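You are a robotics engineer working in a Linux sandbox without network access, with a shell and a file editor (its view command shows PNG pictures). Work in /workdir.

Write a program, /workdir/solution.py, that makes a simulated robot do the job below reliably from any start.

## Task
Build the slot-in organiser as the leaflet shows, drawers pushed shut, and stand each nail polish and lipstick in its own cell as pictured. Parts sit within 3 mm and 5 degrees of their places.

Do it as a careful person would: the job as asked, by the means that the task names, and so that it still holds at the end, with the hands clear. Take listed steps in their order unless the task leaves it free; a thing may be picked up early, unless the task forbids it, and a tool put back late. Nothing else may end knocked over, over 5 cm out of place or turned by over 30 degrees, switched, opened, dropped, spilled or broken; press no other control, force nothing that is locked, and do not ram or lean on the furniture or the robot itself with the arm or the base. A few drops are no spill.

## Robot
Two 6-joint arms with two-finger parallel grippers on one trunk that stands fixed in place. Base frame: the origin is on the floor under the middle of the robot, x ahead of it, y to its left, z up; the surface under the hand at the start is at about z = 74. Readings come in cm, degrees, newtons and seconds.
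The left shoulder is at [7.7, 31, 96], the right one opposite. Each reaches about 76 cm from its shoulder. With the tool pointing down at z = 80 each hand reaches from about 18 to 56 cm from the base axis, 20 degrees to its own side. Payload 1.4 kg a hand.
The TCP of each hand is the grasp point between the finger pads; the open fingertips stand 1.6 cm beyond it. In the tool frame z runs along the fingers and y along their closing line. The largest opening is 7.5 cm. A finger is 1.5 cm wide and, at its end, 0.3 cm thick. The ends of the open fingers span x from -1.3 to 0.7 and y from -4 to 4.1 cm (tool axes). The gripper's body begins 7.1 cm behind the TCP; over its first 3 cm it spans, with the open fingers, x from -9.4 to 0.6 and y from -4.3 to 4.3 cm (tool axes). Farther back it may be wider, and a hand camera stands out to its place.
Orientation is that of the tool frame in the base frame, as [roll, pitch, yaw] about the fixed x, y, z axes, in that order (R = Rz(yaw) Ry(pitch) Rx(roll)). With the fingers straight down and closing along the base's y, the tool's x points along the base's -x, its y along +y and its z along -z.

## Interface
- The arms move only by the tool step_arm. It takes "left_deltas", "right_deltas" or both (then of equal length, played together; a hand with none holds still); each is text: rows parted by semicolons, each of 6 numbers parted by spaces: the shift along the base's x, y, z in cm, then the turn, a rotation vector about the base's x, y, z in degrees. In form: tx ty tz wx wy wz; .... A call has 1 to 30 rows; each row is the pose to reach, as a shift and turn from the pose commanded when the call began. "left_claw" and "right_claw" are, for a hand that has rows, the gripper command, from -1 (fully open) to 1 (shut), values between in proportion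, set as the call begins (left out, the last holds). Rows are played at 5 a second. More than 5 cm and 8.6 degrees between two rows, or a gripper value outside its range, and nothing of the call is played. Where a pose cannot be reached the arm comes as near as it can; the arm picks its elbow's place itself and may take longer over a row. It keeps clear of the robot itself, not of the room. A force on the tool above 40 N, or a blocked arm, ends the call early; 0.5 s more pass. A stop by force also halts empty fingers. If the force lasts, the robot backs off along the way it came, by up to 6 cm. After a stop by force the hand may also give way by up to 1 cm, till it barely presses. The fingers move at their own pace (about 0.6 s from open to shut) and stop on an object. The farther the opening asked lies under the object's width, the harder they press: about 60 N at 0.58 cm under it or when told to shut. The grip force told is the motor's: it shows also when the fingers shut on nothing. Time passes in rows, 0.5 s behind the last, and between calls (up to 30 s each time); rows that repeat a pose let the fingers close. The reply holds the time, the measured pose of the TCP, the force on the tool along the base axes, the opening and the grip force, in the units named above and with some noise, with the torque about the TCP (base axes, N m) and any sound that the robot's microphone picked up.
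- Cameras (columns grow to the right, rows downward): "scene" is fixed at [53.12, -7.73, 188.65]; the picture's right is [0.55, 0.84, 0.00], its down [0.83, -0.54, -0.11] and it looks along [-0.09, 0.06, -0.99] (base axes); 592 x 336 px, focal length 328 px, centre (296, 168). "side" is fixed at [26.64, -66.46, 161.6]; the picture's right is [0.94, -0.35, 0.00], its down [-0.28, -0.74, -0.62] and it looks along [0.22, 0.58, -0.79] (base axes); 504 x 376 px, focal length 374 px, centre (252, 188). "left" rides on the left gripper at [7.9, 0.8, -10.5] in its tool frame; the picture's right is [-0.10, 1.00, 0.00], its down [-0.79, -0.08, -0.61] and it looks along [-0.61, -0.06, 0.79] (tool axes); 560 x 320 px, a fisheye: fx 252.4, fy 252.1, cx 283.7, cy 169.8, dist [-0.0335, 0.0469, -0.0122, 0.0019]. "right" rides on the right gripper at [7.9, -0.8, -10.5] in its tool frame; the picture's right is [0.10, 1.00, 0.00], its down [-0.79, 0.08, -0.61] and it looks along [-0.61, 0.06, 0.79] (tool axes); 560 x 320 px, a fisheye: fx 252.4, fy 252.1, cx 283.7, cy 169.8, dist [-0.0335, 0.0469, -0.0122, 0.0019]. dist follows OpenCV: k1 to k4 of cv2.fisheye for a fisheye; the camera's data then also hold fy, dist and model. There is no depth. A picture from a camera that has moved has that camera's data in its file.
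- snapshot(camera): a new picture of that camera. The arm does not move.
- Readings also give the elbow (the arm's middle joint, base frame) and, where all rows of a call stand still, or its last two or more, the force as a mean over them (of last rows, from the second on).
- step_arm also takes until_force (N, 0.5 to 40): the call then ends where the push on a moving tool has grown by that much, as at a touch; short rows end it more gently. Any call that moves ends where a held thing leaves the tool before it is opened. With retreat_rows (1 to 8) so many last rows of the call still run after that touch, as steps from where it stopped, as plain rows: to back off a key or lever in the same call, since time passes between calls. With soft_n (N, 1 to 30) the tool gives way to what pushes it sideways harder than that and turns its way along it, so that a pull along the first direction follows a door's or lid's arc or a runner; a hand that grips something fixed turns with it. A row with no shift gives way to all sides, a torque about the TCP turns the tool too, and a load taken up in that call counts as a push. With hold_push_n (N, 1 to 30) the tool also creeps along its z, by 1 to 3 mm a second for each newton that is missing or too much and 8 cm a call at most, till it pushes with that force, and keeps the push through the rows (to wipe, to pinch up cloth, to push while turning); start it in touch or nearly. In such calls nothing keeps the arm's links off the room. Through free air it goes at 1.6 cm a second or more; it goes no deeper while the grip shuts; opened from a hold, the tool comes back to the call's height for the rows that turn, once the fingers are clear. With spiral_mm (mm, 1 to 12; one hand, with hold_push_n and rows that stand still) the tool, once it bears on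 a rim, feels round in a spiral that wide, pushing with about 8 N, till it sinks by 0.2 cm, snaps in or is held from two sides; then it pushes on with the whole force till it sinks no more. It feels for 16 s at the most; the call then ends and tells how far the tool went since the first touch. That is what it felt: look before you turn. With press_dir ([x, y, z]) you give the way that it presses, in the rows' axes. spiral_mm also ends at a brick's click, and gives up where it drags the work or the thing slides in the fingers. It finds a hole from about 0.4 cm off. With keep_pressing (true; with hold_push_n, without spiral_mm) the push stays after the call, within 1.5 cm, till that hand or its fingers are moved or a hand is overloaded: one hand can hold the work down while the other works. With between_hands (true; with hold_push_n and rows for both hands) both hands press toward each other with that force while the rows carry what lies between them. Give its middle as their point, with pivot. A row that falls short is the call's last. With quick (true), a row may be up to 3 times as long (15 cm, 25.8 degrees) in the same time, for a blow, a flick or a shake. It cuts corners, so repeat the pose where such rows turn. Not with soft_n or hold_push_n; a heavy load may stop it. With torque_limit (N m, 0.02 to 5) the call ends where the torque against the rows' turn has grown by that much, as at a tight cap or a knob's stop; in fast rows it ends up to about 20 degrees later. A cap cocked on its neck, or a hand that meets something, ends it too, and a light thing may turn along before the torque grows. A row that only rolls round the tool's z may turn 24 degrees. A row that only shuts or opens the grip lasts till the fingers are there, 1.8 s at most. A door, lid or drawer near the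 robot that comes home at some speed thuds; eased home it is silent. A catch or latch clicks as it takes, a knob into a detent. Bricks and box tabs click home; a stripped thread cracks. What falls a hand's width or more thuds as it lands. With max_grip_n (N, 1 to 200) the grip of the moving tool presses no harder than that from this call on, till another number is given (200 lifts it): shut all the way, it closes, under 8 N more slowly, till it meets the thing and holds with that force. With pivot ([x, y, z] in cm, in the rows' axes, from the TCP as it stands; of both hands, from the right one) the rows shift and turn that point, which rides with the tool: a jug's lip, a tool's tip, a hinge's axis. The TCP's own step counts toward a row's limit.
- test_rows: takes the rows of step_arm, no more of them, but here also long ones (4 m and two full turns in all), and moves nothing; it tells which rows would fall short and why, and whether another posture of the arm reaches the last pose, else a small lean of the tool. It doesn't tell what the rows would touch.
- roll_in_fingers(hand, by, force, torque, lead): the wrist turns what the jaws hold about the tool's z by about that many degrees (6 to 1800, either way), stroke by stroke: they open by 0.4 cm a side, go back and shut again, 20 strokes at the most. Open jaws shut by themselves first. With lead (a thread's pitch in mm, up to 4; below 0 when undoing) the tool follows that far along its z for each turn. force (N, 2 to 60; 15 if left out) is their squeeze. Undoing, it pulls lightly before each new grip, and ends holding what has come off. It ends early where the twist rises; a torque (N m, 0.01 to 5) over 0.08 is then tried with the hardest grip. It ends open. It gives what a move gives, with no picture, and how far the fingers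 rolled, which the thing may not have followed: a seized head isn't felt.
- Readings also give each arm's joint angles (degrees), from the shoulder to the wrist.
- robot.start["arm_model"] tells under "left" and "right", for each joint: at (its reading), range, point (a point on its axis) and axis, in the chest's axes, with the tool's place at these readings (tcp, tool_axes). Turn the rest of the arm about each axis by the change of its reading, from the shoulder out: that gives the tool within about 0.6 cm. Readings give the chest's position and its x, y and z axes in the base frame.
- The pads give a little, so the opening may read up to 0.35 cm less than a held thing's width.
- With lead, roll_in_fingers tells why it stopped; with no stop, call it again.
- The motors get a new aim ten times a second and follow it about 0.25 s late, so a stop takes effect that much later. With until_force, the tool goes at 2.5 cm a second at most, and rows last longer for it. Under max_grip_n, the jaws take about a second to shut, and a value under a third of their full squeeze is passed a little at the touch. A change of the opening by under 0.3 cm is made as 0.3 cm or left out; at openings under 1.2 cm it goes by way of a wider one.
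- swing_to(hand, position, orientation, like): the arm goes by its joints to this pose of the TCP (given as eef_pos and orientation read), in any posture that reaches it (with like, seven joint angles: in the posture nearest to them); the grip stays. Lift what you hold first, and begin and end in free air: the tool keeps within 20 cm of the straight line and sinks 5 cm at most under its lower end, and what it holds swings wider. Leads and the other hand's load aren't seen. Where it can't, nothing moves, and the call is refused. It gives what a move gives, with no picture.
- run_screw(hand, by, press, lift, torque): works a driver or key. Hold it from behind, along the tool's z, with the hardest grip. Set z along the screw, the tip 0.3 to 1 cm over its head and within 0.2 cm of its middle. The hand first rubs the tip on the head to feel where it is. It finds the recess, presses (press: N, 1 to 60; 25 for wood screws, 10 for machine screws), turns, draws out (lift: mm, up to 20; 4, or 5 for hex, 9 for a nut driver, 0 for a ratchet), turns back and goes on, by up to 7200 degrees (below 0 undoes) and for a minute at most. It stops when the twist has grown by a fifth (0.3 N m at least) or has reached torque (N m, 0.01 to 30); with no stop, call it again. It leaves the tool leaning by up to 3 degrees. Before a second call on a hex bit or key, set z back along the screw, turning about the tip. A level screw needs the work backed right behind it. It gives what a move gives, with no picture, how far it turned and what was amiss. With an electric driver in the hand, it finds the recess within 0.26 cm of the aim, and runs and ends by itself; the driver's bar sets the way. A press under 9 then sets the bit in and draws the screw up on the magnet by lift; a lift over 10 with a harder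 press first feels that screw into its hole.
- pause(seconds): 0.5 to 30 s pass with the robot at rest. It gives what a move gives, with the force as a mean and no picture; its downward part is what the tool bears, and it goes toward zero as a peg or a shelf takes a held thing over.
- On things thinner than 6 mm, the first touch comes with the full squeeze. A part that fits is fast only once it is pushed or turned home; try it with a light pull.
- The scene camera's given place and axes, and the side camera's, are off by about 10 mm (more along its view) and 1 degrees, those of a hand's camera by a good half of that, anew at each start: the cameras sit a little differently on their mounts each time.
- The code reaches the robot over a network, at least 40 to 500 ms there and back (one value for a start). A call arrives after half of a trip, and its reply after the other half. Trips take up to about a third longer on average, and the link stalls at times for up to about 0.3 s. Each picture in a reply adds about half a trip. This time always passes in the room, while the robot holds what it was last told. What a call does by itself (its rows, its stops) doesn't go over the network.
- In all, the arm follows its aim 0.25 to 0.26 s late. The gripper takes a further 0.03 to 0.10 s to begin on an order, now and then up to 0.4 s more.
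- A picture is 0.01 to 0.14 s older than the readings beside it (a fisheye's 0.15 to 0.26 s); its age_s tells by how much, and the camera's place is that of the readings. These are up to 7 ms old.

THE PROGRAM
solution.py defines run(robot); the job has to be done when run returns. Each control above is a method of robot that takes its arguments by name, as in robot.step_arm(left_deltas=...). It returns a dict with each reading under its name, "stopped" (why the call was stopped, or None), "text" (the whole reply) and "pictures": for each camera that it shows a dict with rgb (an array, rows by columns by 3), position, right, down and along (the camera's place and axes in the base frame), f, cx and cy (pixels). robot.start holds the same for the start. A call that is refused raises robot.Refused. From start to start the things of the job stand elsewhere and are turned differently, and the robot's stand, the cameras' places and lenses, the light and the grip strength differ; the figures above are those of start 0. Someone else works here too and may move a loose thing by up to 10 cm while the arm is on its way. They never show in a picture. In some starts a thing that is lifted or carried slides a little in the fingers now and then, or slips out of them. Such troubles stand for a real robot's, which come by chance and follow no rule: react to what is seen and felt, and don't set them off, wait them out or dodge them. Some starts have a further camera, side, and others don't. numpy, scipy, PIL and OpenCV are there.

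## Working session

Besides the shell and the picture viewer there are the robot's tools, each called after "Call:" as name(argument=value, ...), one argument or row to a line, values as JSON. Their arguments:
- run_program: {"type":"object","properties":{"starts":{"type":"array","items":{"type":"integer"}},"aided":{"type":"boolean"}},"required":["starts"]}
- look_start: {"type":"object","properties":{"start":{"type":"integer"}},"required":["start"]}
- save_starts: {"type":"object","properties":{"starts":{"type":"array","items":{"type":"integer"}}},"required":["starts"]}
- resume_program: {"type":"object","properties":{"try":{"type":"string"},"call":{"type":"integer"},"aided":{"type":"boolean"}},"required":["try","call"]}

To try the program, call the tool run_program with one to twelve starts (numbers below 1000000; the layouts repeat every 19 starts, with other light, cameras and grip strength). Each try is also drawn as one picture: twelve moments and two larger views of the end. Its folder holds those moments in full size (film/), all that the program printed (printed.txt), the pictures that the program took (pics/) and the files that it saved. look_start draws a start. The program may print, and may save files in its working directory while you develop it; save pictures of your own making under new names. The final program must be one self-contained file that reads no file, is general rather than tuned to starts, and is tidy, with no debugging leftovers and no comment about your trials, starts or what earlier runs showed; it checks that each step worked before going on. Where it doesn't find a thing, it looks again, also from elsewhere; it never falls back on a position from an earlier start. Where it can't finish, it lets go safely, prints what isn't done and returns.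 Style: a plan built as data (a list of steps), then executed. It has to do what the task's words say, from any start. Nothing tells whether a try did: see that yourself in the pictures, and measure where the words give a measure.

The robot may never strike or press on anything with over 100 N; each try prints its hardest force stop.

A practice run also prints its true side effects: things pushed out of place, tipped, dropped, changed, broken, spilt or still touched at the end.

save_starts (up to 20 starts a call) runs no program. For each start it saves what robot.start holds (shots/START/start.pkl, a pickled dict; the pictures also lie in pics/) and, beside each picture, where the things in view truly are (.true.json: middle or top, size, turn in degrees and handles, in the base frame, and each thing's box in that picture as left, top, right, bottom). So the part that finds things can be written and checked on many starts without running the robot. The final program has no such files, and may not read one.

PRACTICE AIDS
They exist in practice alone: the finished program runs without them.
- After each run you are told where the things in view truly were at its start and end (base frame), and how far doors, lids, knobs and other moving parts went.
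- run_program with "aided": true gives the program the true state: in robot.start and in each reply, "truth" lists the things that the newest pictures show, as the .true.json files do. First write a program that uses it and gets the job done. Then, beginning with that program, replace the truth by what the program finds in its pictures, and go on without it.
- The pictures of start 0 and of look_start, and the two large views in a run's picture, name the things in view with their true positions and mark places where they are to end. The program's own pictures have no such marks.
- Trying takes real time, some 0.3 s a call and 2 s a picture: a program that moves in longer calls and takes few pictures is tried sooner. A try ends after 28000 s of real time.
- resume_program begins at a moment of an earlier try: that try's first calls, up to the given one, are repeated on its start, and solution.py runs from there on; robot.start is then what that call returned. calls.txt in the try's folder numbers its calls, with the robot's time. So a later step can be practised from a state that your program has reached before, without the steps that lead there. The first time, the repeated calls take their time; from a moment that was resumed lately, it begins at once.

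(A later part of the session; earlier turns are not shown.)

View /workdir/v/a.png

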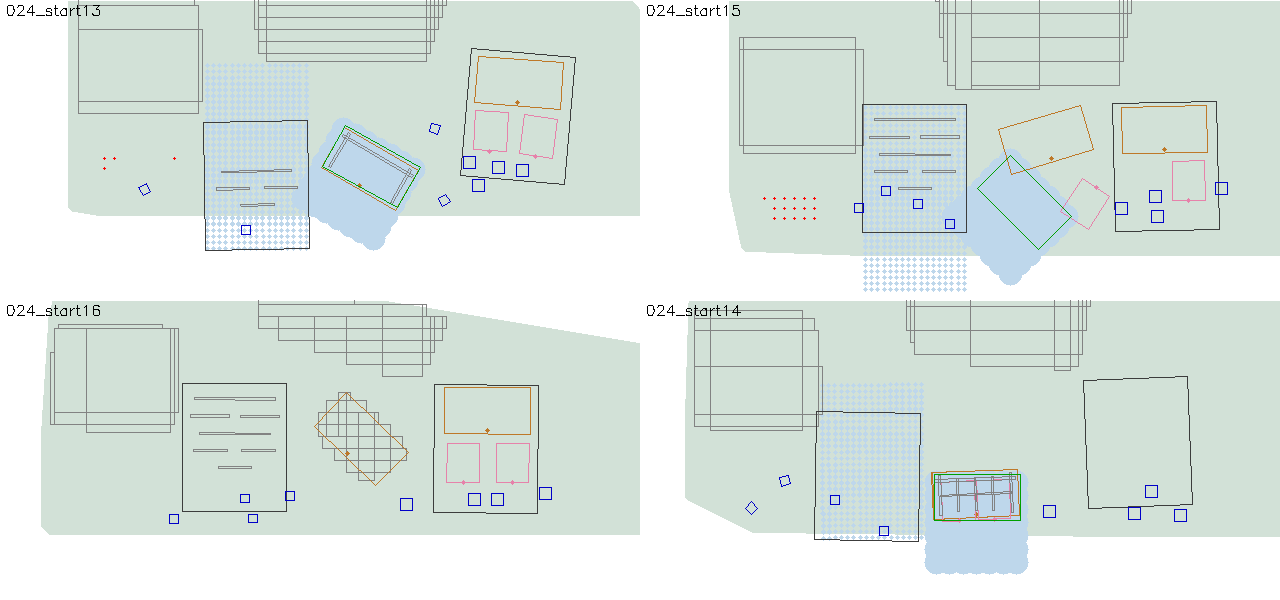

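```bash
cd /workdir; wc -l src/*; cat src/10_geom.py src/20_cam.py src/30_shapes.py
```

```text
   127 src/10_geom.py
    61 src/20_cam.py
   210 src/30_shapes.py
    57 src/35_gripper.py
   244 src/40_fit.py
   197 src/50_arm.py
   348 src/60_world.py
   202 src/65_find.py
    99 src/70_grasp.py
   138 src/72_motion.py
   156 src/75_survey.py
   128 src/80_strokes.py
   212 src/82_handling.py
   254 src/85_steps.py
    22 src/88_recover.py
    16 src/90_plan.py
  2471 total
import collections
import functools
import itertools
import math

import cv2
import numpy as np
from scipy import ndimage
from scipy.spatial import ConvexHull, cKDTree
from scipy.spatial.distance import cdist
from scipy.spatial.transform import Rotation

# ----------------------------------------------------------------------------------------------
# Poses: 4 x 4 matrices, in centimetres and degrees
# ----------------------------------------------------------------------------------------------

RAD = math.pi / 180
UP = np.array([0.0, 0.0, 1.0])


def unit(v):
    v = np.asarray(v, float)
    return v / (np.linalg.norm(v, axis=-1, keepdims=True) + 1e-12)


def rot(vector):
    """The rotation matrix of a rotation vector in degrees."""
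    v = np.asarray(vector, float) * RAD
    angle = math.sqrt(v @ v)
    if angle < 1e-12:
        return np.eye(3)
    x, y, z = v / angle
    k = np.array([[0, -z, y], [z, 0, -x], [-y, x, 0]])
    return np.eye(3) + math.sin(angle) * k + (1 - math.cos(angle)) * k @ k


def rotvec(R):
    return Rotation.from_matrix(R).as_rotvec(degrees=True)


def pose(p=(0, 0, 0), R=None):
    T = np.eye(4)
    T[:3, 3] = p
    if R is not None:
        T[:3, :3] = R
    return T


def shift(x=0.0, y=0.0, z=0.0):
    return pose((x, y, z))


def turn(x=0.0, y=0.0, z=0.0):
    return pose(R=rot((x, y, z)))


def flat(x, y, z, yaw):
    return pose((x, y, z), rot((0, 0, yaw)))


def inv(T):
    return pose(-T[:3, :3].T @ T[:3, 3], T[:3, :3].T)


def apply(T, points):
    return np.asarray(points, float) @ T[:3, :3].T + T[:3, 3]


def moved(T, balls):
    return np.c_[apply(T, balls[:, :3]), balls[:, 3]]


def about(point, vector):
    """The turn by a rotation vector about a point."""
    return pose(point, rot(vector)) @ pose(-np.asarray(point, float))


def rotated(covariance, R):
    both = np.kron(np.eye(2), R)
    return both @ covariance @ both.T


def step(six):
    return pose(six[:3], rot(six[3:]))


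def offset(A, B):
    """Shift and turn that lead from A to B, in the axes of A."""
    D = inv(A) @ B
    return np.r_[D[:3, 3], rotvec(D[:3, :3])]


def blend(A, B, share):
    R = rot(share * rotvec(B[:3, :3] @ A[:3, :3].T)) @ A[:3, :3]
    return pose(A[:3, 3] + share * (B[:3, 3] - A[:3, 3]), R)


def apart(A, B):
    """Distance and angle between two poses."""
    d = offset(A, B)
    return np.linalg.norm(d[:3]), np.linalg.norm(d[3:])


def yaw_of(T):
    return math.degrees(math.atan2(T[1, 0], T[0, 0]))


def tilt_of(T):
    return math.degrees(math.acos(min(1.0, max(-1.0, T[2, 2]))))


def wrap(angle):
    return (angle + 180.0) % 360.0 - 180.0


def skew(v):
    return np.array([[0, -v[2], v[1]], [v[2], 0, -v[0]], [-v[1], v[0], 0]])


def adjoint(T):
    """Carries a small step (cm, degrees) in the axes of T over to the outer axes."""
    A = np.zeros((6, 6))
    A[:3, :3] = A[3:, 3:] = T[:3, :3]
    A[:3, 3:] = skew(T[:3, 3]) @ T[:3, :3] * RAD
    return A


# ----------------------------------------------------------------------------------------------
# Pictures
# ----------------------------------------------------------------------------------------------


class Picture:
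    """One picture with its lens and the camera's place as the robot gives it."""

    def __init__(self, data):
        axes = np.column_stack([data["right"], data["down"], data["along"]])
        self.T = pose(data["position"], Rotation.from_matrix(axes).as_matrix())
        self.f = np.array([data["f"], data.get("fy", data["f"])], float)
        self.centre = np.array([data["cx"], data["cy"]], float) - 0.5
        self.fisheye = data.get("model") == "fisheye"
        self.dist = np.array(data["dist"], float) if data.get("dist") is not None else None
        self.rgb = np.asarray(data["rgb"])[:, :, :3].astype(np.float32)
        self.size = np.array(self.rgb.shape[1::-1])

    def balance(self, tint):
        """Takes out a colour cast, and keeps glare white."""
        self.rgb = np.minimum(self.rgb / tint, 250 / tint.max())

    def _bent(self, angle):
        a, k = angle * angle, self.dist
        return angle * (1 + a * (k[0] + a * (k[1] + a * (k[2] + a * k[3]))))

    def project(self, P):
        """Pixels of points given in the camera's axes."""
        if self.fisheye:
            r = np.hypot(P[..., 0], P[..., 1]) + 1e-9
            scale = self._bent(np.minimum(np.arctan2(r, P[..., 2]), 1.6)) / r
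        else:
            scale = 1 / np.maximum(P[..., 2], 1e-3)
        return P[..., :2] * scale[..., None] * self.f + self.centre

    def rays(self, pixels):
        """Unit directions of pixels, in the camera's axes."""
        m = (np.asarray(pixels, float) - self.centre) / self.f
        if not self.fisheye:
            return unit(np.concatenate([m, np.ones(m.shape[:-1] + (1,))], -1))
        r = np.linalg.norm(m, axis=-1, keepdims=True) + 1e-9
        angles = np.linspace(0, 1.6, 400)
        angle = np.interp(r, self._bent(angles), angles)
        return np.concatenate([m / r * np.sin(angle), np.cos(angle)], -1)

    def inside(self, pixels, border=3):
        ok = ((pixels > border) & (pixels < self.size - 1 - border)).all(-1)
        if self.fisheye:
            ok &= np.linalg.norm(pixels - self.centre, axis=-1) < 0.485 * self.size[0] - border
        return ok

    def colours(self, pixels, image=None):
        """The picture's values at pixels of any array shape."""
        image = self.rgb if image is None else image
        spots = np.asarray(pixels, np.float32).reshape(-1, 2)
        count = len(spots)
        spots = np.pad(spots, ((0, 1024 - count % 1024), (0, 0))).reshape(-1, 1024, 2)
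        values = cv2.remap(image, spots, None, cv2.INTER_LINEAR, borderMode=cv2.BORDER_REPLICATE)
        return values.reshape((-1,) + image.shape[2:])[:count].reshape(np.shape(pixels)[:-1] + image.shape[2:])


# ----------------------------------------------------------------------------------------------
# Shapes of the parts. Each part's origin is the middle of its underside; x runs along it.
# ----------------------------------------------------------------------------------------------


# Kinds of edge: against whatever lies behind, round a face that is brighter than what adjoins it, round a black cap.
OUTER, BRIGHT, CAP = range(3)


def box(x0, x1, y0, y1, z0, z1):
    return np.array([[min(x0, x1), min(y0, y1), min(z0, z1)], [max(x0, x1), max(y0, y1), max(z0, z1)]], float)


def slab(length, width, z0, z1, x=0.0, y=0.0):
    return box(x - length / 2, x + length / 2, y - width / 2, y + width / 2, z0, z1)


def corners(b):
    return np.array(list(itertools.product(*b.T)))


class Solid:
    """Boxes with boxes cut out of them; knows its outer edges as short pieces, and what it hides."""

    def __init__(self, material, boxes, cuts=(), rounded=0.0, plain=(), spacing=0.25):
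        self.material = material
        self.skin = np.vstack([corners(b) for b in boxes])
        every = np.array(list(boxes) + list(cuts))
        grid = [np.unique(every[:, :, a].round(4)) for a in range(3)]
        middles = np.stack(np.meshgrid(*[(g[1:] + g[:-1]) / 2 for g in grid], indexing="ij"), -1)
        full = np.zeros(middles.shape[:3], bool)
        for index, b in enumerate(every):
            full[((middles > b[0]) & (middles < b[1])).all(-1)] = index < len(boxes)
        self.boxes = np.array(list(self._merged(grid, full)) + list(plain))
        self.hull = np.array([self.boxes[:, 0].min(0), self.boxes[:, 1].max(0)])
        pieces = np.concatenate(list(self._edges(grid, np.pad(full, 1), spacing)))
        for b in boxes if rounded else ():
            off = np.abs(np.abs(pieces[:, :2] - b[:, :2].mean(0)) - (b[1, :2] - b[0, :2]) / 2)
            level = (pieces[:, 2] > b[0, 2] - 1e-3) & (pieces[:, 2] < b[1, 2] + 1e-3)
            pieces = pieces[~((off < rounded).all(1) & level)]
        if material == "dark":
            pieces = pieces[(np.abs(pieces[:, :2]) > self.hull[1, :2] - 0.01).any(1)]
        self.pieces = pieces

    @staticmethod
    def _merged(grid, full):
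        left = full.copy()
        while left.any():
            low = np.argwhere(left)[0]
            high = low + 1
            for a in range(3):
                while high[a] < full.shape[a]:
                    wider = high + (np.arange(3) == a)
                    if not full[tuple(map(slice, low, wider))].all():
                        break
                    high = wider
            left[tuple(map(slice, low, high))] = False
            yield [[grid[a][low[a]] for a in range(3)], [grid[a][high[a]] for a in range(3)]]

    @staticmethod
    def _edges(grid, full, spacing):
        axes = np.eye(3)
        for a, b, c in ((0, 1, 2), (1, 2, 0), (2, 0, 1)):
            cells = full.transpose(a, b, c)
            for j, k, db, dc in itertools.product(range(len(grid[b])), range(len(grid[c])), (0, 1), (0, 1)):
                round_line = cells[1:-1, j:j + 2, k:k + 2]
                runs, _ = ndimage.label((round_line.sum((1, 2)) == 1) & round_line[:, db, dc])
                for (run,) in ndimage.find_objects(runs):
                    start, end = grid[a][run.start], grid[a][run.stop]
                    count = max(1, round((end - start - 0.2) / spacing))
                    along = start + 0.1 + (np.arange(count) + 0.5) / count * (end - start - 0.2)
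                    points = along[:, None] * axes[a] + grid[b][j] * axes[b] + grid[c][k] * axes[c]
                    rest = np.r_[axes[a], (1 - 2 * db) * axes[b], (1 - 2 * dc) * axes[c]]
                    yield np.c_[points, np.tile(rest, (count, 1))]

    def outline(self, eye):
        """Edge pieces facing the eye: points, directions, outward directions, ways into the brighter face, kinds."""
        p, t, n1, n2 = np.split(self.pieces, 4, axis=1)
        sight = unit(eye - p)
        c1, c2 = (n1 * sight).sum(1), (n2 * sight).sum(1)
        first = np.where((c1 > 0) & (c2 > 0), n1[:, 2] + 0.1 * c1 > n2[:, 2] + 0.1 * c2, c1 > c2)
        inward = -np.where(first[:, None], n2, n1)
        crease = (c1 > 0) & (c2 > 0)
        keep = (np.maximum(c1, c2) > 0) & ~(crease & (np.abs(t[:, 2]) > 0.5) & (np.minimum(c1, c2) < 0.15))
        keep &= ~crease | (self.material != "dark")
        bright = crease | (self.material in ("white", "rose")) & (np.where(first, n1[:, 2], n2[:, 2]) > 0.5)
        return p[keep], t[keep], (n1 + n2)[keep], inward[keep], np.where(bright, BRIGHT, OUTER)[keep]

    def hides(self, eye, points):
        """Which points lie behind the part as seen from the eye (all in the part's axes)."""
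        way = points - eye
        way = 1 / np.where(np.abs(way) < 1e-9, 1e-9, way)
        hidden = self._hit(self.hull[None], eye, way)
        if hidden.any():
            hidden[hidden] = self._hit(self.boxes, eye, way[hidden])
        return hidden

    @staticmethod
    def _hit(boxes, eye, reciprocal):
        a = (boxes[None, :, 0] - eye) * reciprocal[:, None]
        b = (boxes[None, :, 1] - eye) * reciprocal[:, None]
        enter, leave = np.minimum(a, b).max(-1), np.maximum(a, b).min(-1)
        return ((enter < leave) & (enter < 1) & (leave > 0)).any(1)


class Round:
    """A stack of upright cylinders, each given as (radius, z from, z to, whether it has the part's colour)."""

    def __init__(self, material, drums):
        self.material, self.drums = material, drums
        self.boxes = np.array([slab(2 * r, 2 * r, z0, z1) for r, z0, z1, _ in drums])
        self.hull = np.array([self.boxes[:, 0].min(0), self.boxes[:, 1].max(0)])
        radius, z0, z1, _ = drums[0]
        self.skin = np.array([(radius * math.cos(a), radius * math.sin(a), z)
                              for a in np.arange(12) * math.pi / 6 for z in (z0, z1)])

    def outline(self, eye):
        """As for a solid: the two flanks of each cylinder, the rim of its top and the near rim of the foot.
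        The near rim of a black cap does not show."""
        pieces, bearing, far = [], math.atan2(eye[1], eye[0]), math.hypot(eye[0], eye[1])
        for radius, z0, z1, coloured in self.drums:
            seen = math.acos(min(1.0, radius / max(far, 1e-6)))
            for angle in (bearing - seen, bearing + seen) if seen else ():
                out = np.array([math.cos(angle), math.sin(angle), 0])
                pieces += [np.r_[radius * out + z * UP, UP, out, -out, not coloured]
                           for z in np.arange(z0 + 0.15, z1 - 0.1, 0.2)]
            for angle in np.arange(0, 2 * math.pi, 0.2 / radius):
                out = np.array([math.cos(angle), math.sin(angle), 0])
                near = bool(abs(wrap((angle - bearing) / RAD)) * RAD < seen)
                for z, way in [(z1, out + UP)] * (coloured or not near) + [(z0, out - UP)] * (coloured and near):
                    pieces.append(np.r_[radius * out + z * UP, np.cross(UP, out), way, -out, not coloured])
        pieces = np.array(pieces).reshape(-1, 13)
        return (*np.split(pieces[:, :12], 4, axis=1), np.where(pieces[:, 12], CAP, OUTER))

    def hides(self, eye, points):
        way, hidden = points - eye, np.zeros(len(points), bool)
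        a, b = (way[:, :2] ** 2).sum(1) + 1e-12, way[:, :2] @ eye[:2]
        rise = np.where(np.abs(way[:, 2]) < 1e-9, 1e-9, way[:, 2])
        for radius, z0, z1, _ in self.drums:
            root = np.sqrt(np.maximum(b * b - a * (eye[:2] @ eye[:2] - radius**2), 0))
            low, high = (z0 - eye[2]) / rise, (z1 - eye[2]) / rise
            enter = np.maximum((-b - root) / a, np.minimum(low, high))
            leave = np.minimum((-b + root) / a, np.maximum(low, high))
            hidden |= (enter < leave) & (enter < 1) & (leave > 0)
        return hidden


BASE_TOP, GROOVE_FLOOR, GROOVE_X, GROOVE_Y, SIDE_Y, SLOT = 1.6, 0.8, 8.9, 3.7, 0.1, 0.65
DECK_FLOOR, DECK_TOP, CELL_X, NOTCH = 1.0, 3.4, 4.4, 0.46


def grooves(z0, z1):
    return [slab(20.26, SLOT, z0, z1, y=GROOVE_Y)] + [slab(SLOT, 9.86, z0, z1, s * GROOVE_X, SIDE_Y) for s in (-1, 1)]


BASE = Solid("wood", [slab(21.4, 11.6, 0, BASE_TOP)], grooves(GROOVE_FLOOR, BASE_TOP), 0.5,
             plain=[box(-0.2, 0.2, -4.6, 3.2, BASE_TOP, 2.0)])
DECK = Solid("wood", [slab(21.4, 11.6, 0, DECK_FLOOR), slab(18.8, 9.4, DECK_FLOOR, DECK_TOP)],
             [slab(17.2, 7.8, DECK_FLOOR, DECK_TOP), slab(17.8, NOTCH, DECK_FLOOR, DECK_TOP)]
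             + [slab(NOTCH, 8.4, DECK_FLOOR, DECK_TOP, i * CELL_X) for i in (-1, 0, 1)], 0.5)
BUILT = Solid("wood", [slab(21.4, 11.6, 0, BASE_TOP), slab(21.4, 11.6, 6.2, 7.2), slab(18.8, 9.4, 7.2, 9.6)],
              [slab(17.2, 7.8, 7.2, 9.6)], 0.5)
BACK = Solid("white", [slab(20.2, 0.6, 0, 6)], [slab(SLOT, 0.6, 3, 6, s * GROOVE_X) for s in (-1, 1)])
SIDE = Solid("white", [slab(9.8, 0.6, 0, 6)], [slab(SLOT, 0.6, 0, 3, GROOVE_Y - SIDE_Y)])
LONG = Solid("white", [slab(17.7, 0.4, 0, 3)], [slab(NOTCH, 0.4, 1.5, 3, i * CELL_X) for i in (-1, 0, 1)])
SHORT = Solid("white", [slab(8.3, 0.4, 0, 3)], [slab(NOTCH, 0.4, 0, 1.5)])
DRAWER = Solid("rose", [box(-4.1, 4.1, -3.32, 4.9, 0, 4.4)], [box(-3.8, 3.8, -3.02, 4.6, 0.3, 4.4)], 0.15,
               plain=[box(-0.7, 0.7, -4.9, -3.32, 1.5, 2.9)])
POLISH, LIPSTICK = [(1.5, 0, 3.8, True), (0.74, 4.5, 8.0, False)], [(1.1, 0, 7.4, True)]

# The rack is a tray with a rail for each flat part: the part's shape and its place along and across the tray.
TRAY_FLOOR, RAIL = 0.5, 0.8
RAILS = {"back panel": (BACK, 0, 12.25), "left side": (SIDE, -6.3, 7.85), "right side": (SIDE, 6.3, 7.85),
         "long divider": (LONG, 0, 3.45), "left divider": (SHORT, -6, -0.75), "right divider": (SHORT, 6, -0.75),
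         "middle divider": (SHORT, 0, -4.95)}


def tray(rails=()):
    ribs = [slab(1.2 * shape.hull[1, 0], 0.3, TRAY_FLOOR, TRAY_FLOOR + RAIL, x, y + side * (shape.hull[1, 1] + 0.25))
            for shape, x, y in rails for side in (-1, 1)]
    return Solid("dark", [slab(26, 32, 0, 1)], [slab(25.2, 31.2, TRAY_FLOOR, 1)], 1.5, ribs, 0.5)


TRAY, RACK = tray(), tray(RAILS.values())

# The cells as the leaflet shows them from above, knobs at the bottom: the back row and the front row, from the left.
POLISHES = [colour + " polish" for colour in ("teal", "yellow", "blue", "green")]
LIPSTICKS = [colour + " lipstick" for colour in ("red", "pink", "purple", "orange")]
DRAWERS = ["first drawer", "second drawer"]
SHAPES = {"rack": RACK, "tray": TRAY, "deck": DECK, "base": BASE, **{name: DRAWER for name in DRAWERS},
          **{name: rail[0] for name, rail in RAILS.items()},
          **{name: Round(name.split()[0], POLISH) for name in POLISHES},
          **{name: Round(name.split()[0], LIPSTICK) for name in LIPSTICKS}}

# Where each part belongs: the part that carries it, and its pose on that part.
DECK_GROOVE, CELL_Y, CELLS = 0.6, 2.05, (-6.55, -2.2, 2.2, 6.55)
PLACES = {"back panel": ("base", flat(0, GROOVE_Y, GROOVE_FLOOR, 0)),
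          "left side": ("base", flat(-GROOVE_X, SIDE_Y, GROOVE_FLOOR, 90)),
          "right side": ("base", flat(GROOVE_X, SIDE_Y, GROOVE_FLOOR, 90)),
          "deck": ("base", shift(z=GROOVE_FLOOR + 6 - DECK_GROOVE)),
          "first drawer": ("base", shift(-4.39, -1.5, BASE_TOP)),
          "second drawer": ("base", shift(4.39, -1.5, BASE_TOP)),
          "long divider": ("deck", shift(z=DECK_FLOOR)),
          "left divider": ("deck", flat(-CELL_X, 0, DECK_FLOOR, 90)),
          "right divider": ("deck", flat(CELL_X, 0, DECK_FLOOR, 90)),
          "middle divider": ("deck", flat(0, 0, DECK_FLOOR, 90)),
          **{name: ("deck", shift(x, CELL_Y, DECK_FLOOR)) for name, x in zip(POLISHES, CELLS)},
          **{name: ("deck", shift(x, -CELL_Y, DECK_FLOOR)) for name, x in zip(LIPSTICKS, CELLS)}}
```

```bash
cd /workdir; cat src/35_gripper.py src/40_fit.py src/50_arm.py
```

```text
class Convex:
    """A convex lump that hides what lies behind it."""

    def __init__(self, points, margin=0.0):
        self.points = np.array(points)
        planes = np.unique(ConvexHull(points).equations.round(5), axis=0)
        self.normals, self.limits = planes[:, :3], margin - planes[:, 3]

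    def hides(self, eye, points):
        slope, room = (points - eye) @ self.normals.T, self.limits - self.normals @ eye
        share = room / np.where(np.abs(slope) < 1e-9, 1e-9, slope)
        enter = np.where(slope < 0, share, -np.inf).max(1)
        leave = np.where(slope >= 0, share, np.inf).min(1)
        return (enter < leave) & (enter < 1) & (leave > 0)


# A finger in the tool's axes, y measured from its inner face: (x from, x to, thickness, z) from the tip back,
# and the line that its outline takes for the hand's own camera.
FINGER = [(-0.7, 0.62, 0.28, 1.55), (-2.95, 0.66, 0.75, -1.23), (-6.3, 0.68, 2.5, -5.3), (-7.8, 0.68, 2.6, -7.1)]
FINGER_OUTLINE = [(-4.71, 0.18, -3.4), (-0.84, 0, 1.34), (0.57, 0, 1.54), (0.63, 0.27, 1.53), (0.66, 0.75, -1.23),
                  (0.68, 2.1, -4.5)]
TIP, OPEN = 1.55, 7.5


class Fingers:
    """The outline of both fingers at one opening."""

    def __init__(self, opening):
        pieces = []
        for side in (-1, 1):
            line = (np.array(FINGER_OUTLINE) + (0, opening / 2, 0)) * (1, side, 1)
            for a, b, way in zip(line, line[1:], (1, 1, 0, -1, -1)):
                shares = np.linspace(0.1, 0.9, int(np.linalg.norm(b - a) / 0.15)) if way else (0.4, 0.6)
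                inward = (0, way * side, 0) if way else -UP
                pieces += [np.r_[a + share * (b - a), unit(b - a), inward] for share in shares]
        self.points, self.runs, self.inward = np.split(np.array(pieces), 3, axis=1)
        self.material = "dark"

    def outline(self, eye):
        return self.points, self.runs, -self.inward, self.inward, np.full(len(self.points), OUTER)


class Gripper:
    """A gripper at one opening, as far as it hides things."""

    def __init__(self, opening, margin=0.12):
        self.lumps = []
        for side in (-1, 1):
            rings = [[(x, side * (opening / 2 + y), z) for x in (x0, x1) for y in (0, thick)]
                     for x0, x1, thick, z in FINGER]
            self.lumps += [Convex(rings[0] + rings[1], margin), Convex(sum(rings[1:], []), margin)]
        self.lumps.append(Convex(corners(box(-9.4, 0.7, -4.6, 4.6, -16, -6.0)), margin))

    def hides(self, eye, points):
        return np.any([lump.hides(eye, points) for lump in self.lumps], 0)
# ----------------------------------------------------------------------------------------------
# Fitting shapes to the edges in pictures
# ----------------------------------------------------------------------------------------------


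# Hue, its leeway and the least saturation of each paint.
PAINTS = {"red": (359, 7, 0.52), "orange": (21, 7, 0.56), "yellow": (51, 9, 0.5), "green": (106, 18, 0.33),
          "teal": (177, 14, 0.36), "blue": (226, 8, 0.4), "purple": (285, 18, 0.27), "pink": (343, 7, 0.3)}


def ramp(value, low, high):
    return np.clip((value - low) / (high - low), 0, 1)


def likeness(material, rgb):
    """How much each colour looks like the material, from 0 to 1."""
    r, g, b = rgb[..., 0], rgb[..., 1], rgb[..., 2]
    top, low = rgb.max(-1) + 1, rgb.min(-1) + 1
    if material == "wood":
        return ramp((r - b) / top, 0.17, 0.3) * ramp((g - b) / (np.abs(r - b) + 1), 0.25, 0.38) * ramp(r, 40, 70)
    if material == "white":
        return ramp(low / top, 0.66, 0.8) * ramp(top, 65, 105) * ramp(r / (g + 1), 0.93, 0.97)
    if material == "rose":
        return ramp((r - g) / top, 0.06, 0.14) * ramp((g - b) / (np.abs(r - b) + 1), 0.45, 0.3) * ramp(r, 60, 90)
    if material == "table":
        green = ramp((g - r) / top, 0.02, 0.05) * ramp(np.abs(g - b) / top, 0.09, 0.05)
        return green * ramp(low / top, 0.7, 0.8) * ramp(top, 65, 85) * ramp(top, 225, 200)
    if material == "dark":
        return ramp(top, 125, 85) * ramp(top - low, 45, 25)
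    hue, leeway, saturation = PAINTS[material]
    off = np.abs(wrap(np.degrees(np.arctan2(math.sqrt(3) * (g - b), 2 * r - g - b)) - hue))
    return ramp(1 - low / top, saturation - 0.14, saturation) * ramp(off, 1.8 * leeway, leeway) * ramp(top, 25, 45)


# The colour mix that is higher on a part than beside it.
CONTRAST = {"wood": (1, 0.15, -1), "rose": (1, -0.6, 0), "dark": (-0.4, -0.4, -0.4)}


class Node:
    """A pose that a fit may change."""

    def __init__(self, T):
        self.T = np.array(T, float)


class Body:
    """A shape or a picture that rides on a node."""

    def __init__(self, what, node, at=None):
        self.what, self.node, self.at = what, node, np.eye(4) if at is None else at

    @property
    def T(self):
        return self.node.T @ self.at


class Edges:
    """The visible edge pieces of one body in one view, and how well the picture fits beside each."""

    FINE = 0.5

    def __init__(self, view, body, screens):
        self.view, self.body = view, body
        picture, to_camera = view.what, inv(view.T) @ body.T
        p, t, out, inward, kind = body.what.outline(inv(to_camera)[:3, 3])
        P = apply(to_camera, p)
        pixels = picture.project(P)
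        keep = picture.inside(pixels, 5) & (P[:, 2] > 1)
        world = apply(body.T, p + 0.02 * out)
        for screen in screens:
            if keep.any():
                back = inv(screen.T)
                keep[keep] = ~screen.what.hides(apply(back, view.T[:3, 3]), apply(back, world[keep]))
        p, t, inward, kind, P, pixels = (a[keep] for a in (p, t, inward, kind, P, pixels))
        slope = np.stack([(picture.project(P + d) - pixels) / 1e-3 for d in 1e-3 * np.eye(3)], -1)
        run = np.einsum("nij,nj->ni", slope, t @ to_camera[:3, :3].T)
        normal = unit(run[:, ::-1] * (1, -1))
        normal *= np.where(np.einsum("ni,nij,nj->n", normal, slope, inward @ to_camera[:3, :3].T) > 0, -1, 1)[:, None]
        weight = np.minimum(1, np.linalg.norm(run, axis=1) / 16) * self._clear(p, t, pixels, normal)
        keep = np.diff(np.floor(np.cumsum(np.minimum(1, 2 * weight))), prepend=0) > 0
        self.p, self.kind, self.pixels, self.normal = p[keep], kind[keep, None], pixels[keep], normal[keep]
        self.weight = np.maximum(weight[keep], 0.5)
        self.slope = np.einsum("ni,nij->nj", self.normal, slope[keep])

    @staticmethod
    def _clear(p, t, pixels, normal):
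        """Low for pieces that another edge runs close beside."""
        clear = np.ones(len(p))
        if len(p) > 1:
            i, j = cKDTree(pixels).query_pairs(5.0, output_type="ndarray").T
            gap = np.abs(((pixels[j] - pixels[i]) * normal[i]).sum(1))
            other = np.linalg.norm(np.cross(p[j] - p[i], t[i]), axis=1) > 0.15
            beside = other & (np.abs((normal[i] * normal[j]).sum(1)) > 0.9)
            for k in (i, j):
                np.minimum.at(clear, k[beside], 0.15 + 0.85 * ramp(gap[beside], 2.0, 3.5))
        return clear

    def search(self, radius):
        """Scores every place along each piece's normal."""
        picture, material = self.view.what, self.body.what.material
        self.places = np.arange(-radius - 3, radius + 3.01, self.FINE)
        line = self.pixels[:, None] + self.places[:, None] * self.normal[:, None]
        side = 1.3 * self.normal[:, None, ::-1] * (1, -1)
        colours = sum(picture.colours(line + k * side) for k in (-1, 0, 1)) / 3
        change = ndimage.gaussian_filter1d(colours, 0.6 / self.FINE, axis=1, order=1, mode="nearest") / self.FINE
        self.strength = np.linalg.norm(change, axis=-1) / math.sqrt(3)
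        own = likeness(material, colours)
        if (self.kind == CAP).any():
            own = np.where(self.kind == CAP, likeness("dark", colours), own)
        glossy = (self.kind == CAP) | (self.kind == BRIGHT) & (material == "rose")
        if glossy.any():
            own = np.maximum(own, glossy * likeness("white", colours))
        beyond = np.roll(own, -round(2.5 / self.FINE), axis=1) * (material == "dark")
        own = np.roll(own, round(2 / self.FINE), axis=1) * (1 - beyond)
        outer = 0.2 - (change @ CONTRAST[material]) / (self.strength + 1) if material in CONTRAST else 1
        falls = np.where(self.kind == BRIGHT, -change.mean(-1) / (self.strength + 1), outer)
        gate = (0.1 + 0.9 * own) * (0.05 + 0.95 * ramp(falls, 0.0, 0.3)) * picture.inside(line)
        crest = self.strength / (ndimage.maximum_filter1d(self.strength, round(3 / self.FINE) + 1, axis=1) + 1e-6)
        self.score = gate * crest**4 * self.strength**2 / (self.strength**2 + 20)

    def nearest(self, width):
        """For each piece the best edge near it: its distance in pixels and its score."""
        s = self.strength
        peak = (s[:, 1:-1] >= s[:, :-2]) & (s[:, 1:-1] > s[:, 2:])
        nearness = 1 / (1 + (self.places[1:-1] / width) ** 2)
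        k = np.argmax(peak * self.score[:, 1:-1] * nearness, axis=1) + 1
        rows = np.arange(len(k))
        a, b, c = s[rows, k - 1], s[rows, k], s[rows, k + 1]
        between = np.clip(0.5 * (a - c) / np.minimum(a - 2 * b + c, -1e-6), -1, 1)
        return self.places[k] + between * self.FINE, self.score[rows, k] * peak[rows, k - 1]

    def jacobian(self, slots):
        """How far each piece moves along its normal for steps of the free nodes."""
        J = np.zeros((len(self.p), 6 * len(slots)))
        world, pull = apply(self.body.T, self.p), self.slope @ self.view.T[:3, :3].T
        for node, sign in ((self.body.node, 1), (self.view.node, -1)):
            if node in slots:
                local, along = apply(inv(node.T), world), pull @ node.T[:3, :3]
                J[:, slots[node]] += sign * np.c_[along, np.cross(local, along) * RAD]
        return J


class Fit:
    """Finds the poses of free nodes from the edges of bodies in views and from ties between nodes."""

    def __init__(self):
        self.slots, self.ties, self.sights, self.edges = {}, [], [], []
        self.random = np.random.default_rng(0)

    def tie(self, node, to, at, spread, pivot=None):
        """Frees a node: it lies near `at` on the node `to` (None for the room). The spread is six deviations or
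        a covariance, in the node's axes moved by `pivot`."""
        self.slots.setdefault(node, slice(6 * len(self.slots), 6 * len(self.slots) + 6))
        root = np.diag(spread) if np.ndim(spread) == 1 else np.linalg.cholesky(spread)
        self.ties.append((node, to, at, np.linalg.inv(root), np.eye(4) if pivot is None else pivot))

    def see(self, view, bodies, screens=()):
        hiding = [b for b in list(bodies) + list(screens) if hasattr(b.what, "hides")]
        self.sights += [(view, body, hiding) for body in bodies]

    def _prior(self):
        A, r = np.zeros((6 * len(self.ties), 6 * len(self.slots))), np.zeros(6 * len(self.ties))
        for index, (node, to, at, stiffness, pivot) in enumerate(self.ties):
            rows, home = slice(6 * index, 6 * index + 6), (at if to is None else to.T @ at) @ pivot
            r[rows] = -stiffness @ offset(home, node.T @ pivot)
            A[rows, self.slots[node]] = stiffness @ adjoint(inv(pivot))
            if to in self.slots:
                A[rows, self.slots[to]] -= stiffness @ adjoint(inv(home) @ to.T)
        return A.T @ A, A.T @ r

    def _move(self, x):
        for node, slot in self.slots.items():
            node.T = node.T @ step(x[slot])

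    def _look(self, radius):
        self.edges = [e for e in (Edges(*sight) for sight in self.sights) if len(e.p)]
        for e in self.edges:
            e.search(radius)
        return bool(self.edges)

    def sweep(self, radius=24, tries=1200):
        """Tries many poses within the ties and moves to the one that lays most pieces on edges."""
        if not self._look(radius):
            return self
        H, g = self._prior()
        J = np.vstack([e.jacobian(self.slots) for e in self.edges])
        score = np.vstack([e.score * e.weight[:, None] for e in self.edges])
        some = np.linspace(0, len(J) - 1, min(len(J), 220)).astype(int)
        J, score = J[some], score[some] * 100 / len(some)
        root, home = np.linalg.cholesky(np.linalg.inv(H)), np.linalg.solve(H, g)
        reach, axes = np.linalg.svd(J @ root, full_matrices=False)[1:]
        root = root @ axes[reach > 0.3 * math.sqrt(len(J))].T
        if not root.shape[1]:
            return self
        moves, rest = J @ root / Edges.FINE, J @ home / Edges.FINE + (score.shape[1] - 1) / 2
        rows = np.arange(len(J))
        crowd = self.random.normal(size=(2 * tries, root.shape[1]))
        crowd[0] = np.linalg.lstsq(J @ root, -J @ home, rcond=None)[0]
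        shape = np.linalg.cholesky(np.linalg.inv(moves.T @ moves * Edges.FINE**2 / len(J) + np.eye(root.shape[1]) * 4))
        for blur in (4.0, 3.0, 2.2, 1.6, 1.2, 0.9, 0.7):
            bell = np.exp(-0.5 * (np.arange(-24, 25) * Edges.FINE / blur) ** 2)
            wide = ndimage.grey_dilation(np.log(score + 1e-3), structure=np.log(bell + 1e-9)[None], mode="nearest")
            wide = np.exp(wide)
            wide[:, [0, -1]] = 0
            at = np.clip(np.rint(crowd @ moves.T + rest).astype(int), 0, wide.shape[1] - 1)
            merit = wide[rows, at].sum(1) - 0.4 * (crowd**2).sum(1)
            best = crowd[np.argsort(-merit)[:tries // 30]]
            jitter = self.random.normal(size=(tries, root.shape[1])) @ shape.T
            crowd = np.vstack([best, np.repeat(best, 30, 0) + jitter * blur * self.random.uniform(0.1, 0.7, (tries, 1))])
        self._move(home + root @ best[0])
        return self

    def refine(self, widths=(2.0, 1.2, 0.8, 0.6)):
        """Draws the pieces onto the edges next to them."""
        for width in widths:
            H, g = self._prior()
            self.covariance = np.linalg.inv(H)
            if not self._look(max(3, round(2.5 * width))):
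                break
            J = np.vstack([e.jacobian(self.slots) for e in self.edges])
            d, score = np.hstack([e.nearest(width) for e in self.edges])
            weight, x = score * np.concatenate([e.weight for e in self.edges]), np.zeros(len(g))
            for _ in range(6):
                w = weight / (1 + ((d - J @ x) / width) ** 2) ** 2
                self.covariance = np.linalg.inv(H + J.T @ (J * w[:, None]))
                x = self.covariance @ (g + J.T @ (w * d))
            self._move(x)
        return self

    def support(self, body=None, view=None):
        """The share of a body's visible pieces that lie on an edge, and their number."""
        hits = count = 0.0
        for e in self.edges:
            if body in (None, e.body) and view in (None, e.view):
                d, score = e.nearest(0.8)
                hits += (e.weight * ramp(score, 0.1, 0.4) * ramp(np.abs(d), 1.4, 0.7)).sum()
                count += e.weight.sum()
        return hits / max(count, 1e-6), count

    def doubt(self, node):
        """The covariance that is left in a node's pose, in its own axes."""
        return self.covariance[self.slots[node], self.slots[node]]




# ----------------------------------------------------------------------------------------------
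# The arms
# ----------------------------------------------------------------------------------------------

DOWN = turn(y=180)
LIMITS = np.array([[-148, 173], [-88, 118], [22, 175], [-88, 88], [2, 178], [-118, 118]], float)
UPPER_ARM, FOREARM, ELBOW_SET = 26.4, math.hypot(24.5, 6), math.degrees(math.atan2(6, 24.5))
WRIST = np.array([-4.4, 0, -16.63])
STIFFNESS = np.array([80, 80, 80, 10, 10, 10]) * RAD  # N m for a degree that a joint trails its command
FRICTION = np.array([0.12, 0.33, 0.12, 0.18, 0.2, 0.22])  # degrees that a joint trails as it moves
REST = np.array([-40.0, -15.0, 105.0, 80.0, 90.0, 0.0])


@functools.lru_cache
def hand_balls(opening):
    """Balls (x, y, z, radius) that fill the fingers, the gripper and its camera, in the tool's axes."""
    x0, x1, thick, z = np.array(FINGER)[::-1].T
    balls = []
    for at in (1.4, 0.9, 0.4, -0.3, -1.1, -2.1, -3.3, -4.7, -6.2):
        radius, low, high = np.interp(at, z, thick) / 2, np.interp(at, z, x0), np.interp(at, z, x1)
        across = np.linspace(low + radius, high - radius, max(3, round((high - low) / (2.2 * radius + 0.3))))
        balls += [(x, side * (opening / 2 + radius), at, radius) for x in across for side in (-1, 1)]
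    balls += [(x, y, -8.6, 1.7) for x in (-7.9, -5.6, -3.2, -0.9) for y in (-3.2, -1.1, 1.1, 3.2)]
    balls += [(-4.4, y, -12, 3.6) for y in (-1.5, 1.5)] + [(2, 0, -12.5, 2.4), (5, 0, -13, 2.4), (8.5, 0, -11.5, 2.9)]
    return np.array(balls + [(*WRIST, 4.6)])


BULK = np.array([(x, y, -8.6, 1.7) for x in (-7.9, -0.9) for y in (-3.2, 3.2)] + [(8.5, 0, -11.5, 2.9), (-4.4, 0, -12, 4.6)])


def trunk_gaps(points, radii):
    """The distance from balls to the plate that the arms stand on."""
    ahead, above = points[..., 0] - 16.0, points[..., 2] - 88.5
    return np.hypot(np.maximum(ahead, 0), np.maximum(above, 0)) + np.minimum(np.maximum(ahead, above), 0) - radii


class Arm:
    """One arm: its kinematics, its readings, and how far the hand truly lies from them."""

    def __init__(self, name, start):
        self.name, self.side = name, 1 if name == "right" else -1
        self.foot = np.array([6.0, -30.0 * self.side, 96.0])
        self.take(start)
        self.aim, self.sent = self.read.copy(), self.read.copy()
        self.joints, self.drag = self.solve(self.read)[0], np.zeros(6)
        self.push, self.spot, self.trim = np.zeros(3), np.zeros(3), np.zeros(3)
        self.lens = Picture(start["pictures"][name])
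        self.given_mount = inv(self.read) @ self.lens.T
        self.mount = self.given_mount.copy()
        self.error = np.zeros(6)
        self.doubt = np.diag([0.5, 0.5, 0.5, 2.2, 2.2, 2.2]) ** 2
        self.seen_at = self.read.copy()
        self.holds = None

    def take(self, reply):
        """Takes over the readings of a reply."""
        angles = reply[self.name + "_orientation"]
        self.read = pose(reply[self.name + "_eef_pos"], Rotation.from_euler("xyz", angles, degrees=True).as_matrix())
        self.opening = reply[self.name + "_grip_width"]
        self.squeeze = reply[self.name + "_gripper_force"]
        self.force = np.array(reply[self.name + "_wrist_force"], float)

    def solve(self, T):
        """Joint angles for one pose or many, and the slack to the limits of reach (about cm; below 0 if beyond)."""
        R = T[..., :3, :3]
        W = T[..., :3, 3] + R @ WRIST - self.foot
        phi = np.arctan2(W[..., 1], W[..., 0])
        c, s = np.cos(phi), np.sin(phi)
        out, across = c[..., None] * R[..., 0, :] + s[..., None] * R[..., 1, :], c[..., None] * R[..., 1, :]
        across = across - s[..., None] * R[..., 0, :]
        pitch = np.arctan2(-out[..., 2], -R[..., 2, 2])
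        swing, roll = np.arcsin(np.clip(across[..., 2], -1, 1)), np.arctan2(-across[..., 0], across[..., 1])
        r, z = np.hypot(W[..., 0], W[..., 1]) - 2 + 7.4 * np.sin(pitch), W[..., 2] + 7.4 * np.cos(pitch)
        a, b, far = UPPER_ARM, FOREARM, np.hypot(r, z)
        shoulder = np.arctan2(r, z) - np.arccos(np.clip((a * a + far * far - b * b) / (2 * a * far), -1, 1))
        elbow = np.arccos(np.clip((far * far - a * a - b * b) / (2 * a * b), -1, 1)) + ELBOW_SET * RAD
        q = np.stack([self.side * phi, shoulder, elbow, pitch - shoulder - elbow + math.pi,
                      math.pi / 2 - self.side * swing, -self.side * roll], -1) / RAD
        room = np.minimum(q - LIMITS[:, 0] + (0, 0, 90, 0, 0, 0), LIMITS[:, 1] - q).min(-1)
        return q, np.minimum(a + b - far, room / 5)

    def slack(self, T):
        """How far one pose or many are from the limits of reach and from the trunk."""
        bulk = BULK[:, :3] @ np.swapaxes(T[..., :3, :3], -1, -2) + T[..., None, :3, 3]
        return np.minimum(self.solve(T)[1], trunk_gaps(bulk, BULK[:, 3]).min(-1) + 0.5)

    def links(self, q):
        """The tool's pose for joint angles, and the places of shoulder, elbow, forearm's end and wrist."""
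        plane, pitch = rot((0, 0, self.side * q[0])), q[1] + q[2] + q[3] - 180
        parts = [(0, (2, 0, 0)), (q[1], (0, 0, UPPER_ARM)), (q[1] + q[2] - 90, (24.5, 0, 6)), (pitch, (0, 0, -7.4))]
        points = self.foot + np.cumsum([plane @ rot((0, angle, 0)) @ part for angle, part in parts], 0)
        R = plane @ rot((0, pitch, 0)) @ rot((self.side * (90 - q[4]), 0, 0)) @ rot((0, 0, -self.side * q[5]))
        R = R @ DOWN[:3, :3]
        return pose(points[3] - R @ WRIST, R), points

    def jacobian(self, q):
        """The shift (cm) and turn (degrees) of the tool for a degree of each joint, in the room's axes."""
        T, points = self.links(q)
        plane = rot((0, 0, self.side * q[0]))
        swing = plane @ rot((0, q[1] + q[2] + q[3] - 180, 0))[:, 0]
        axes = np.array([self.side * UP, *[plane[:, 1]] * 3, -self.side * swing, self.side * T[:3, 2]])
        levers = T[:3, 3] - np.array([self.foot, *points, points[3]])
        return np.vstack([np.cross(axes, levers).T * RAD, axes.T])

    def command(self, read, push, spot):
        """The pose to ask for so that the soft joints get to a reading against their friction, bear what the hand
        holds and push with a force (room axes) at a spot (tool axes)."""
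        q = np.clip(self.solve(read)[0], *LIMITS.T)
        self.drag, self.joints = np.clip(self.drag + (q - self.joints) / 0.15, -1, 1), q
        forces = [(push, spot)]
        if self.holds:
            forces.append((self.holds.weight * UP, apply(self.holds.at, self.holds.middle)))
        J = self.jacobian(q)
        torque = sum(force @ J[:3] / RAD + np.cross(read[:3, :3] @ at, force) @ J[3:] for force, at in forces) / 100
        trimmed = self.solve(pose(self.trim) @ read)[0]
        return self.links(np.clip(trimmed + FRICTION * self.drag + torque / STIFFNESS, *LIMITS.T))[0]

    def balls(self, T, opening):
        """Balls round the hand and the links of the arm, in the room."""
        shoulder, elbow, end, _ = self.links(self.solve(T)[0])[1]
        links = np.vstack([np.linspace(shoulder, elbow, 5)[2:], np.linspace(elbow, end, 6)[1:]])
        return np.vstack([moved(T, hand_balls(round(opening, 1))), np.c_[links, np.full(len(links), 4.6)]])

    def laden(self, T):
        """Balls round the arm as it is now and what it holds, at another pose."""
        load = [moved(T @ self.holds.at, self.holds.balls)] if self.holds else []
        return np.vstack([self.balls(T, self.opening)] + load)

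    def plane(self, T):
        """The turn of the plane that the arm works in at a pose."""
        W = apply(T, WRIST) - self.foot
        return rot((0, 0, math.atan2(W[1], W[0]) / RAD))

    def true(self, read):
        """The true pose for a reading."""
        plane = self.plane(read)
        return pose(read[:3, 3] + plane @ self.error[:3], rot(plane @ self.error[3:]) @ read[:3, :3])

    def reading(self, true):
        """The readings at which the hand has one true pose or many."""
        read = np.array(true)
        for _ in range(2 if read.ndim == 2 else 1):
            W = read[..., :3, 3] + read[..., :3, :3] @ WRIST - self.foot
            phi = np.arctan2(W[..., 1], W[..., 0])
            c, s, zero = np.cos(phi), np.sin(phi), 0 * phi
            plane = np.stack([c, -s, zero, s, c, zero, zero, zero, zero + 1], -1).reshape(np.shape(phi) + (3, 3))
            read[..., :3, 3] = true[..., :3, 3] - plane @ self.error[:3]
            read[..., :3, :3] = plane @ rot(-self.error[3:]) @ np.swapaxes(plane, -1, -2) @ true[..., :3, :3]
        return read

    @property
    def T(self):
        return self.true(self.read)

    def spread(self, wider=1.0):
        """The covariance of the true pose, in the tool's axes; it grows with the way since the last look."""
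        far, angle = np.array(apart(self.seen_at, self.read)) + 8 * (wider - 1)
        shifted, turned = min(0.5, 0.06 + 0.015 * far + 0.005 * angle), min(1.6, 0.2 + 0.025 * far + 0.012 * angle)
        grown = self.doubt + np.diag([shifted] * 3 + [turned] * 3) ** 2 * wider**2
        return rotated(grown, self.read[:3, :3].T @ self.plane(self.read))

    def learn(self, true, covariance):
        """Takes over a true pose that was seen."""
        back = self.plane(self.read).T
        self.error = np.r_[back @ (true[:3, 3] - self.read[:3, 3]), back @ rotvec(true[:3, :3] @ self.read[:3, :3].T)]
        self.doubt, self.seen_at = rotated(covariance, back @ self.read[:3, :3]), self.read.copy()

    def outward(self, T, lean):
        """A pose leant about its TCP so that the fingers point away from the arm's foot."""
        way = unit((T[:3, 3] - self.foot) * (1, 1, 0))
        return about(T[:3, 3], lean * np.cross(way, UP)) @ T

    def within_reach(self, T):
        """A true pose, leant outward as little as it takes to reach it."""
        leant = np.array([self.outward(T, lean) for lean in range(0, 42, 2)])
        return leant[np.argmax(np.minimum(self.slack(self.reading(leant)), 1.2))]


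def paced(start, poses, pace, turning):
    """One pose for each row along a list of poses: at most `pace` cm and `turning` degrees from row to row."""
    poses = [start] + list(poses)
    costs = [max(far / pace, angle / turning, 1e-6) for far, angle in map(apart, poses, poses[1:])]
    marks = np.r_[0, np.cumsum(costs)]
    count = max(1, math.ceil(marks[-1] - 1e-3))
    if count > 3:
        speeds = np.r_[0.3, 0.7, np.ones(count - 2), 0.7, 0.3]
    else:
        speeds = np.ones(count)
    rows = []
    for mark in np.cumsum(speeds) / speeds.sum() * marks[-1]:
        k = min(np.searchsorted(marks, mark), len(costs))
        rows.append(blend(poses[k - 1], poses[k], min(1.0, (mark - marks[k - 1]) / costs[k - 1])))
    return rows
```

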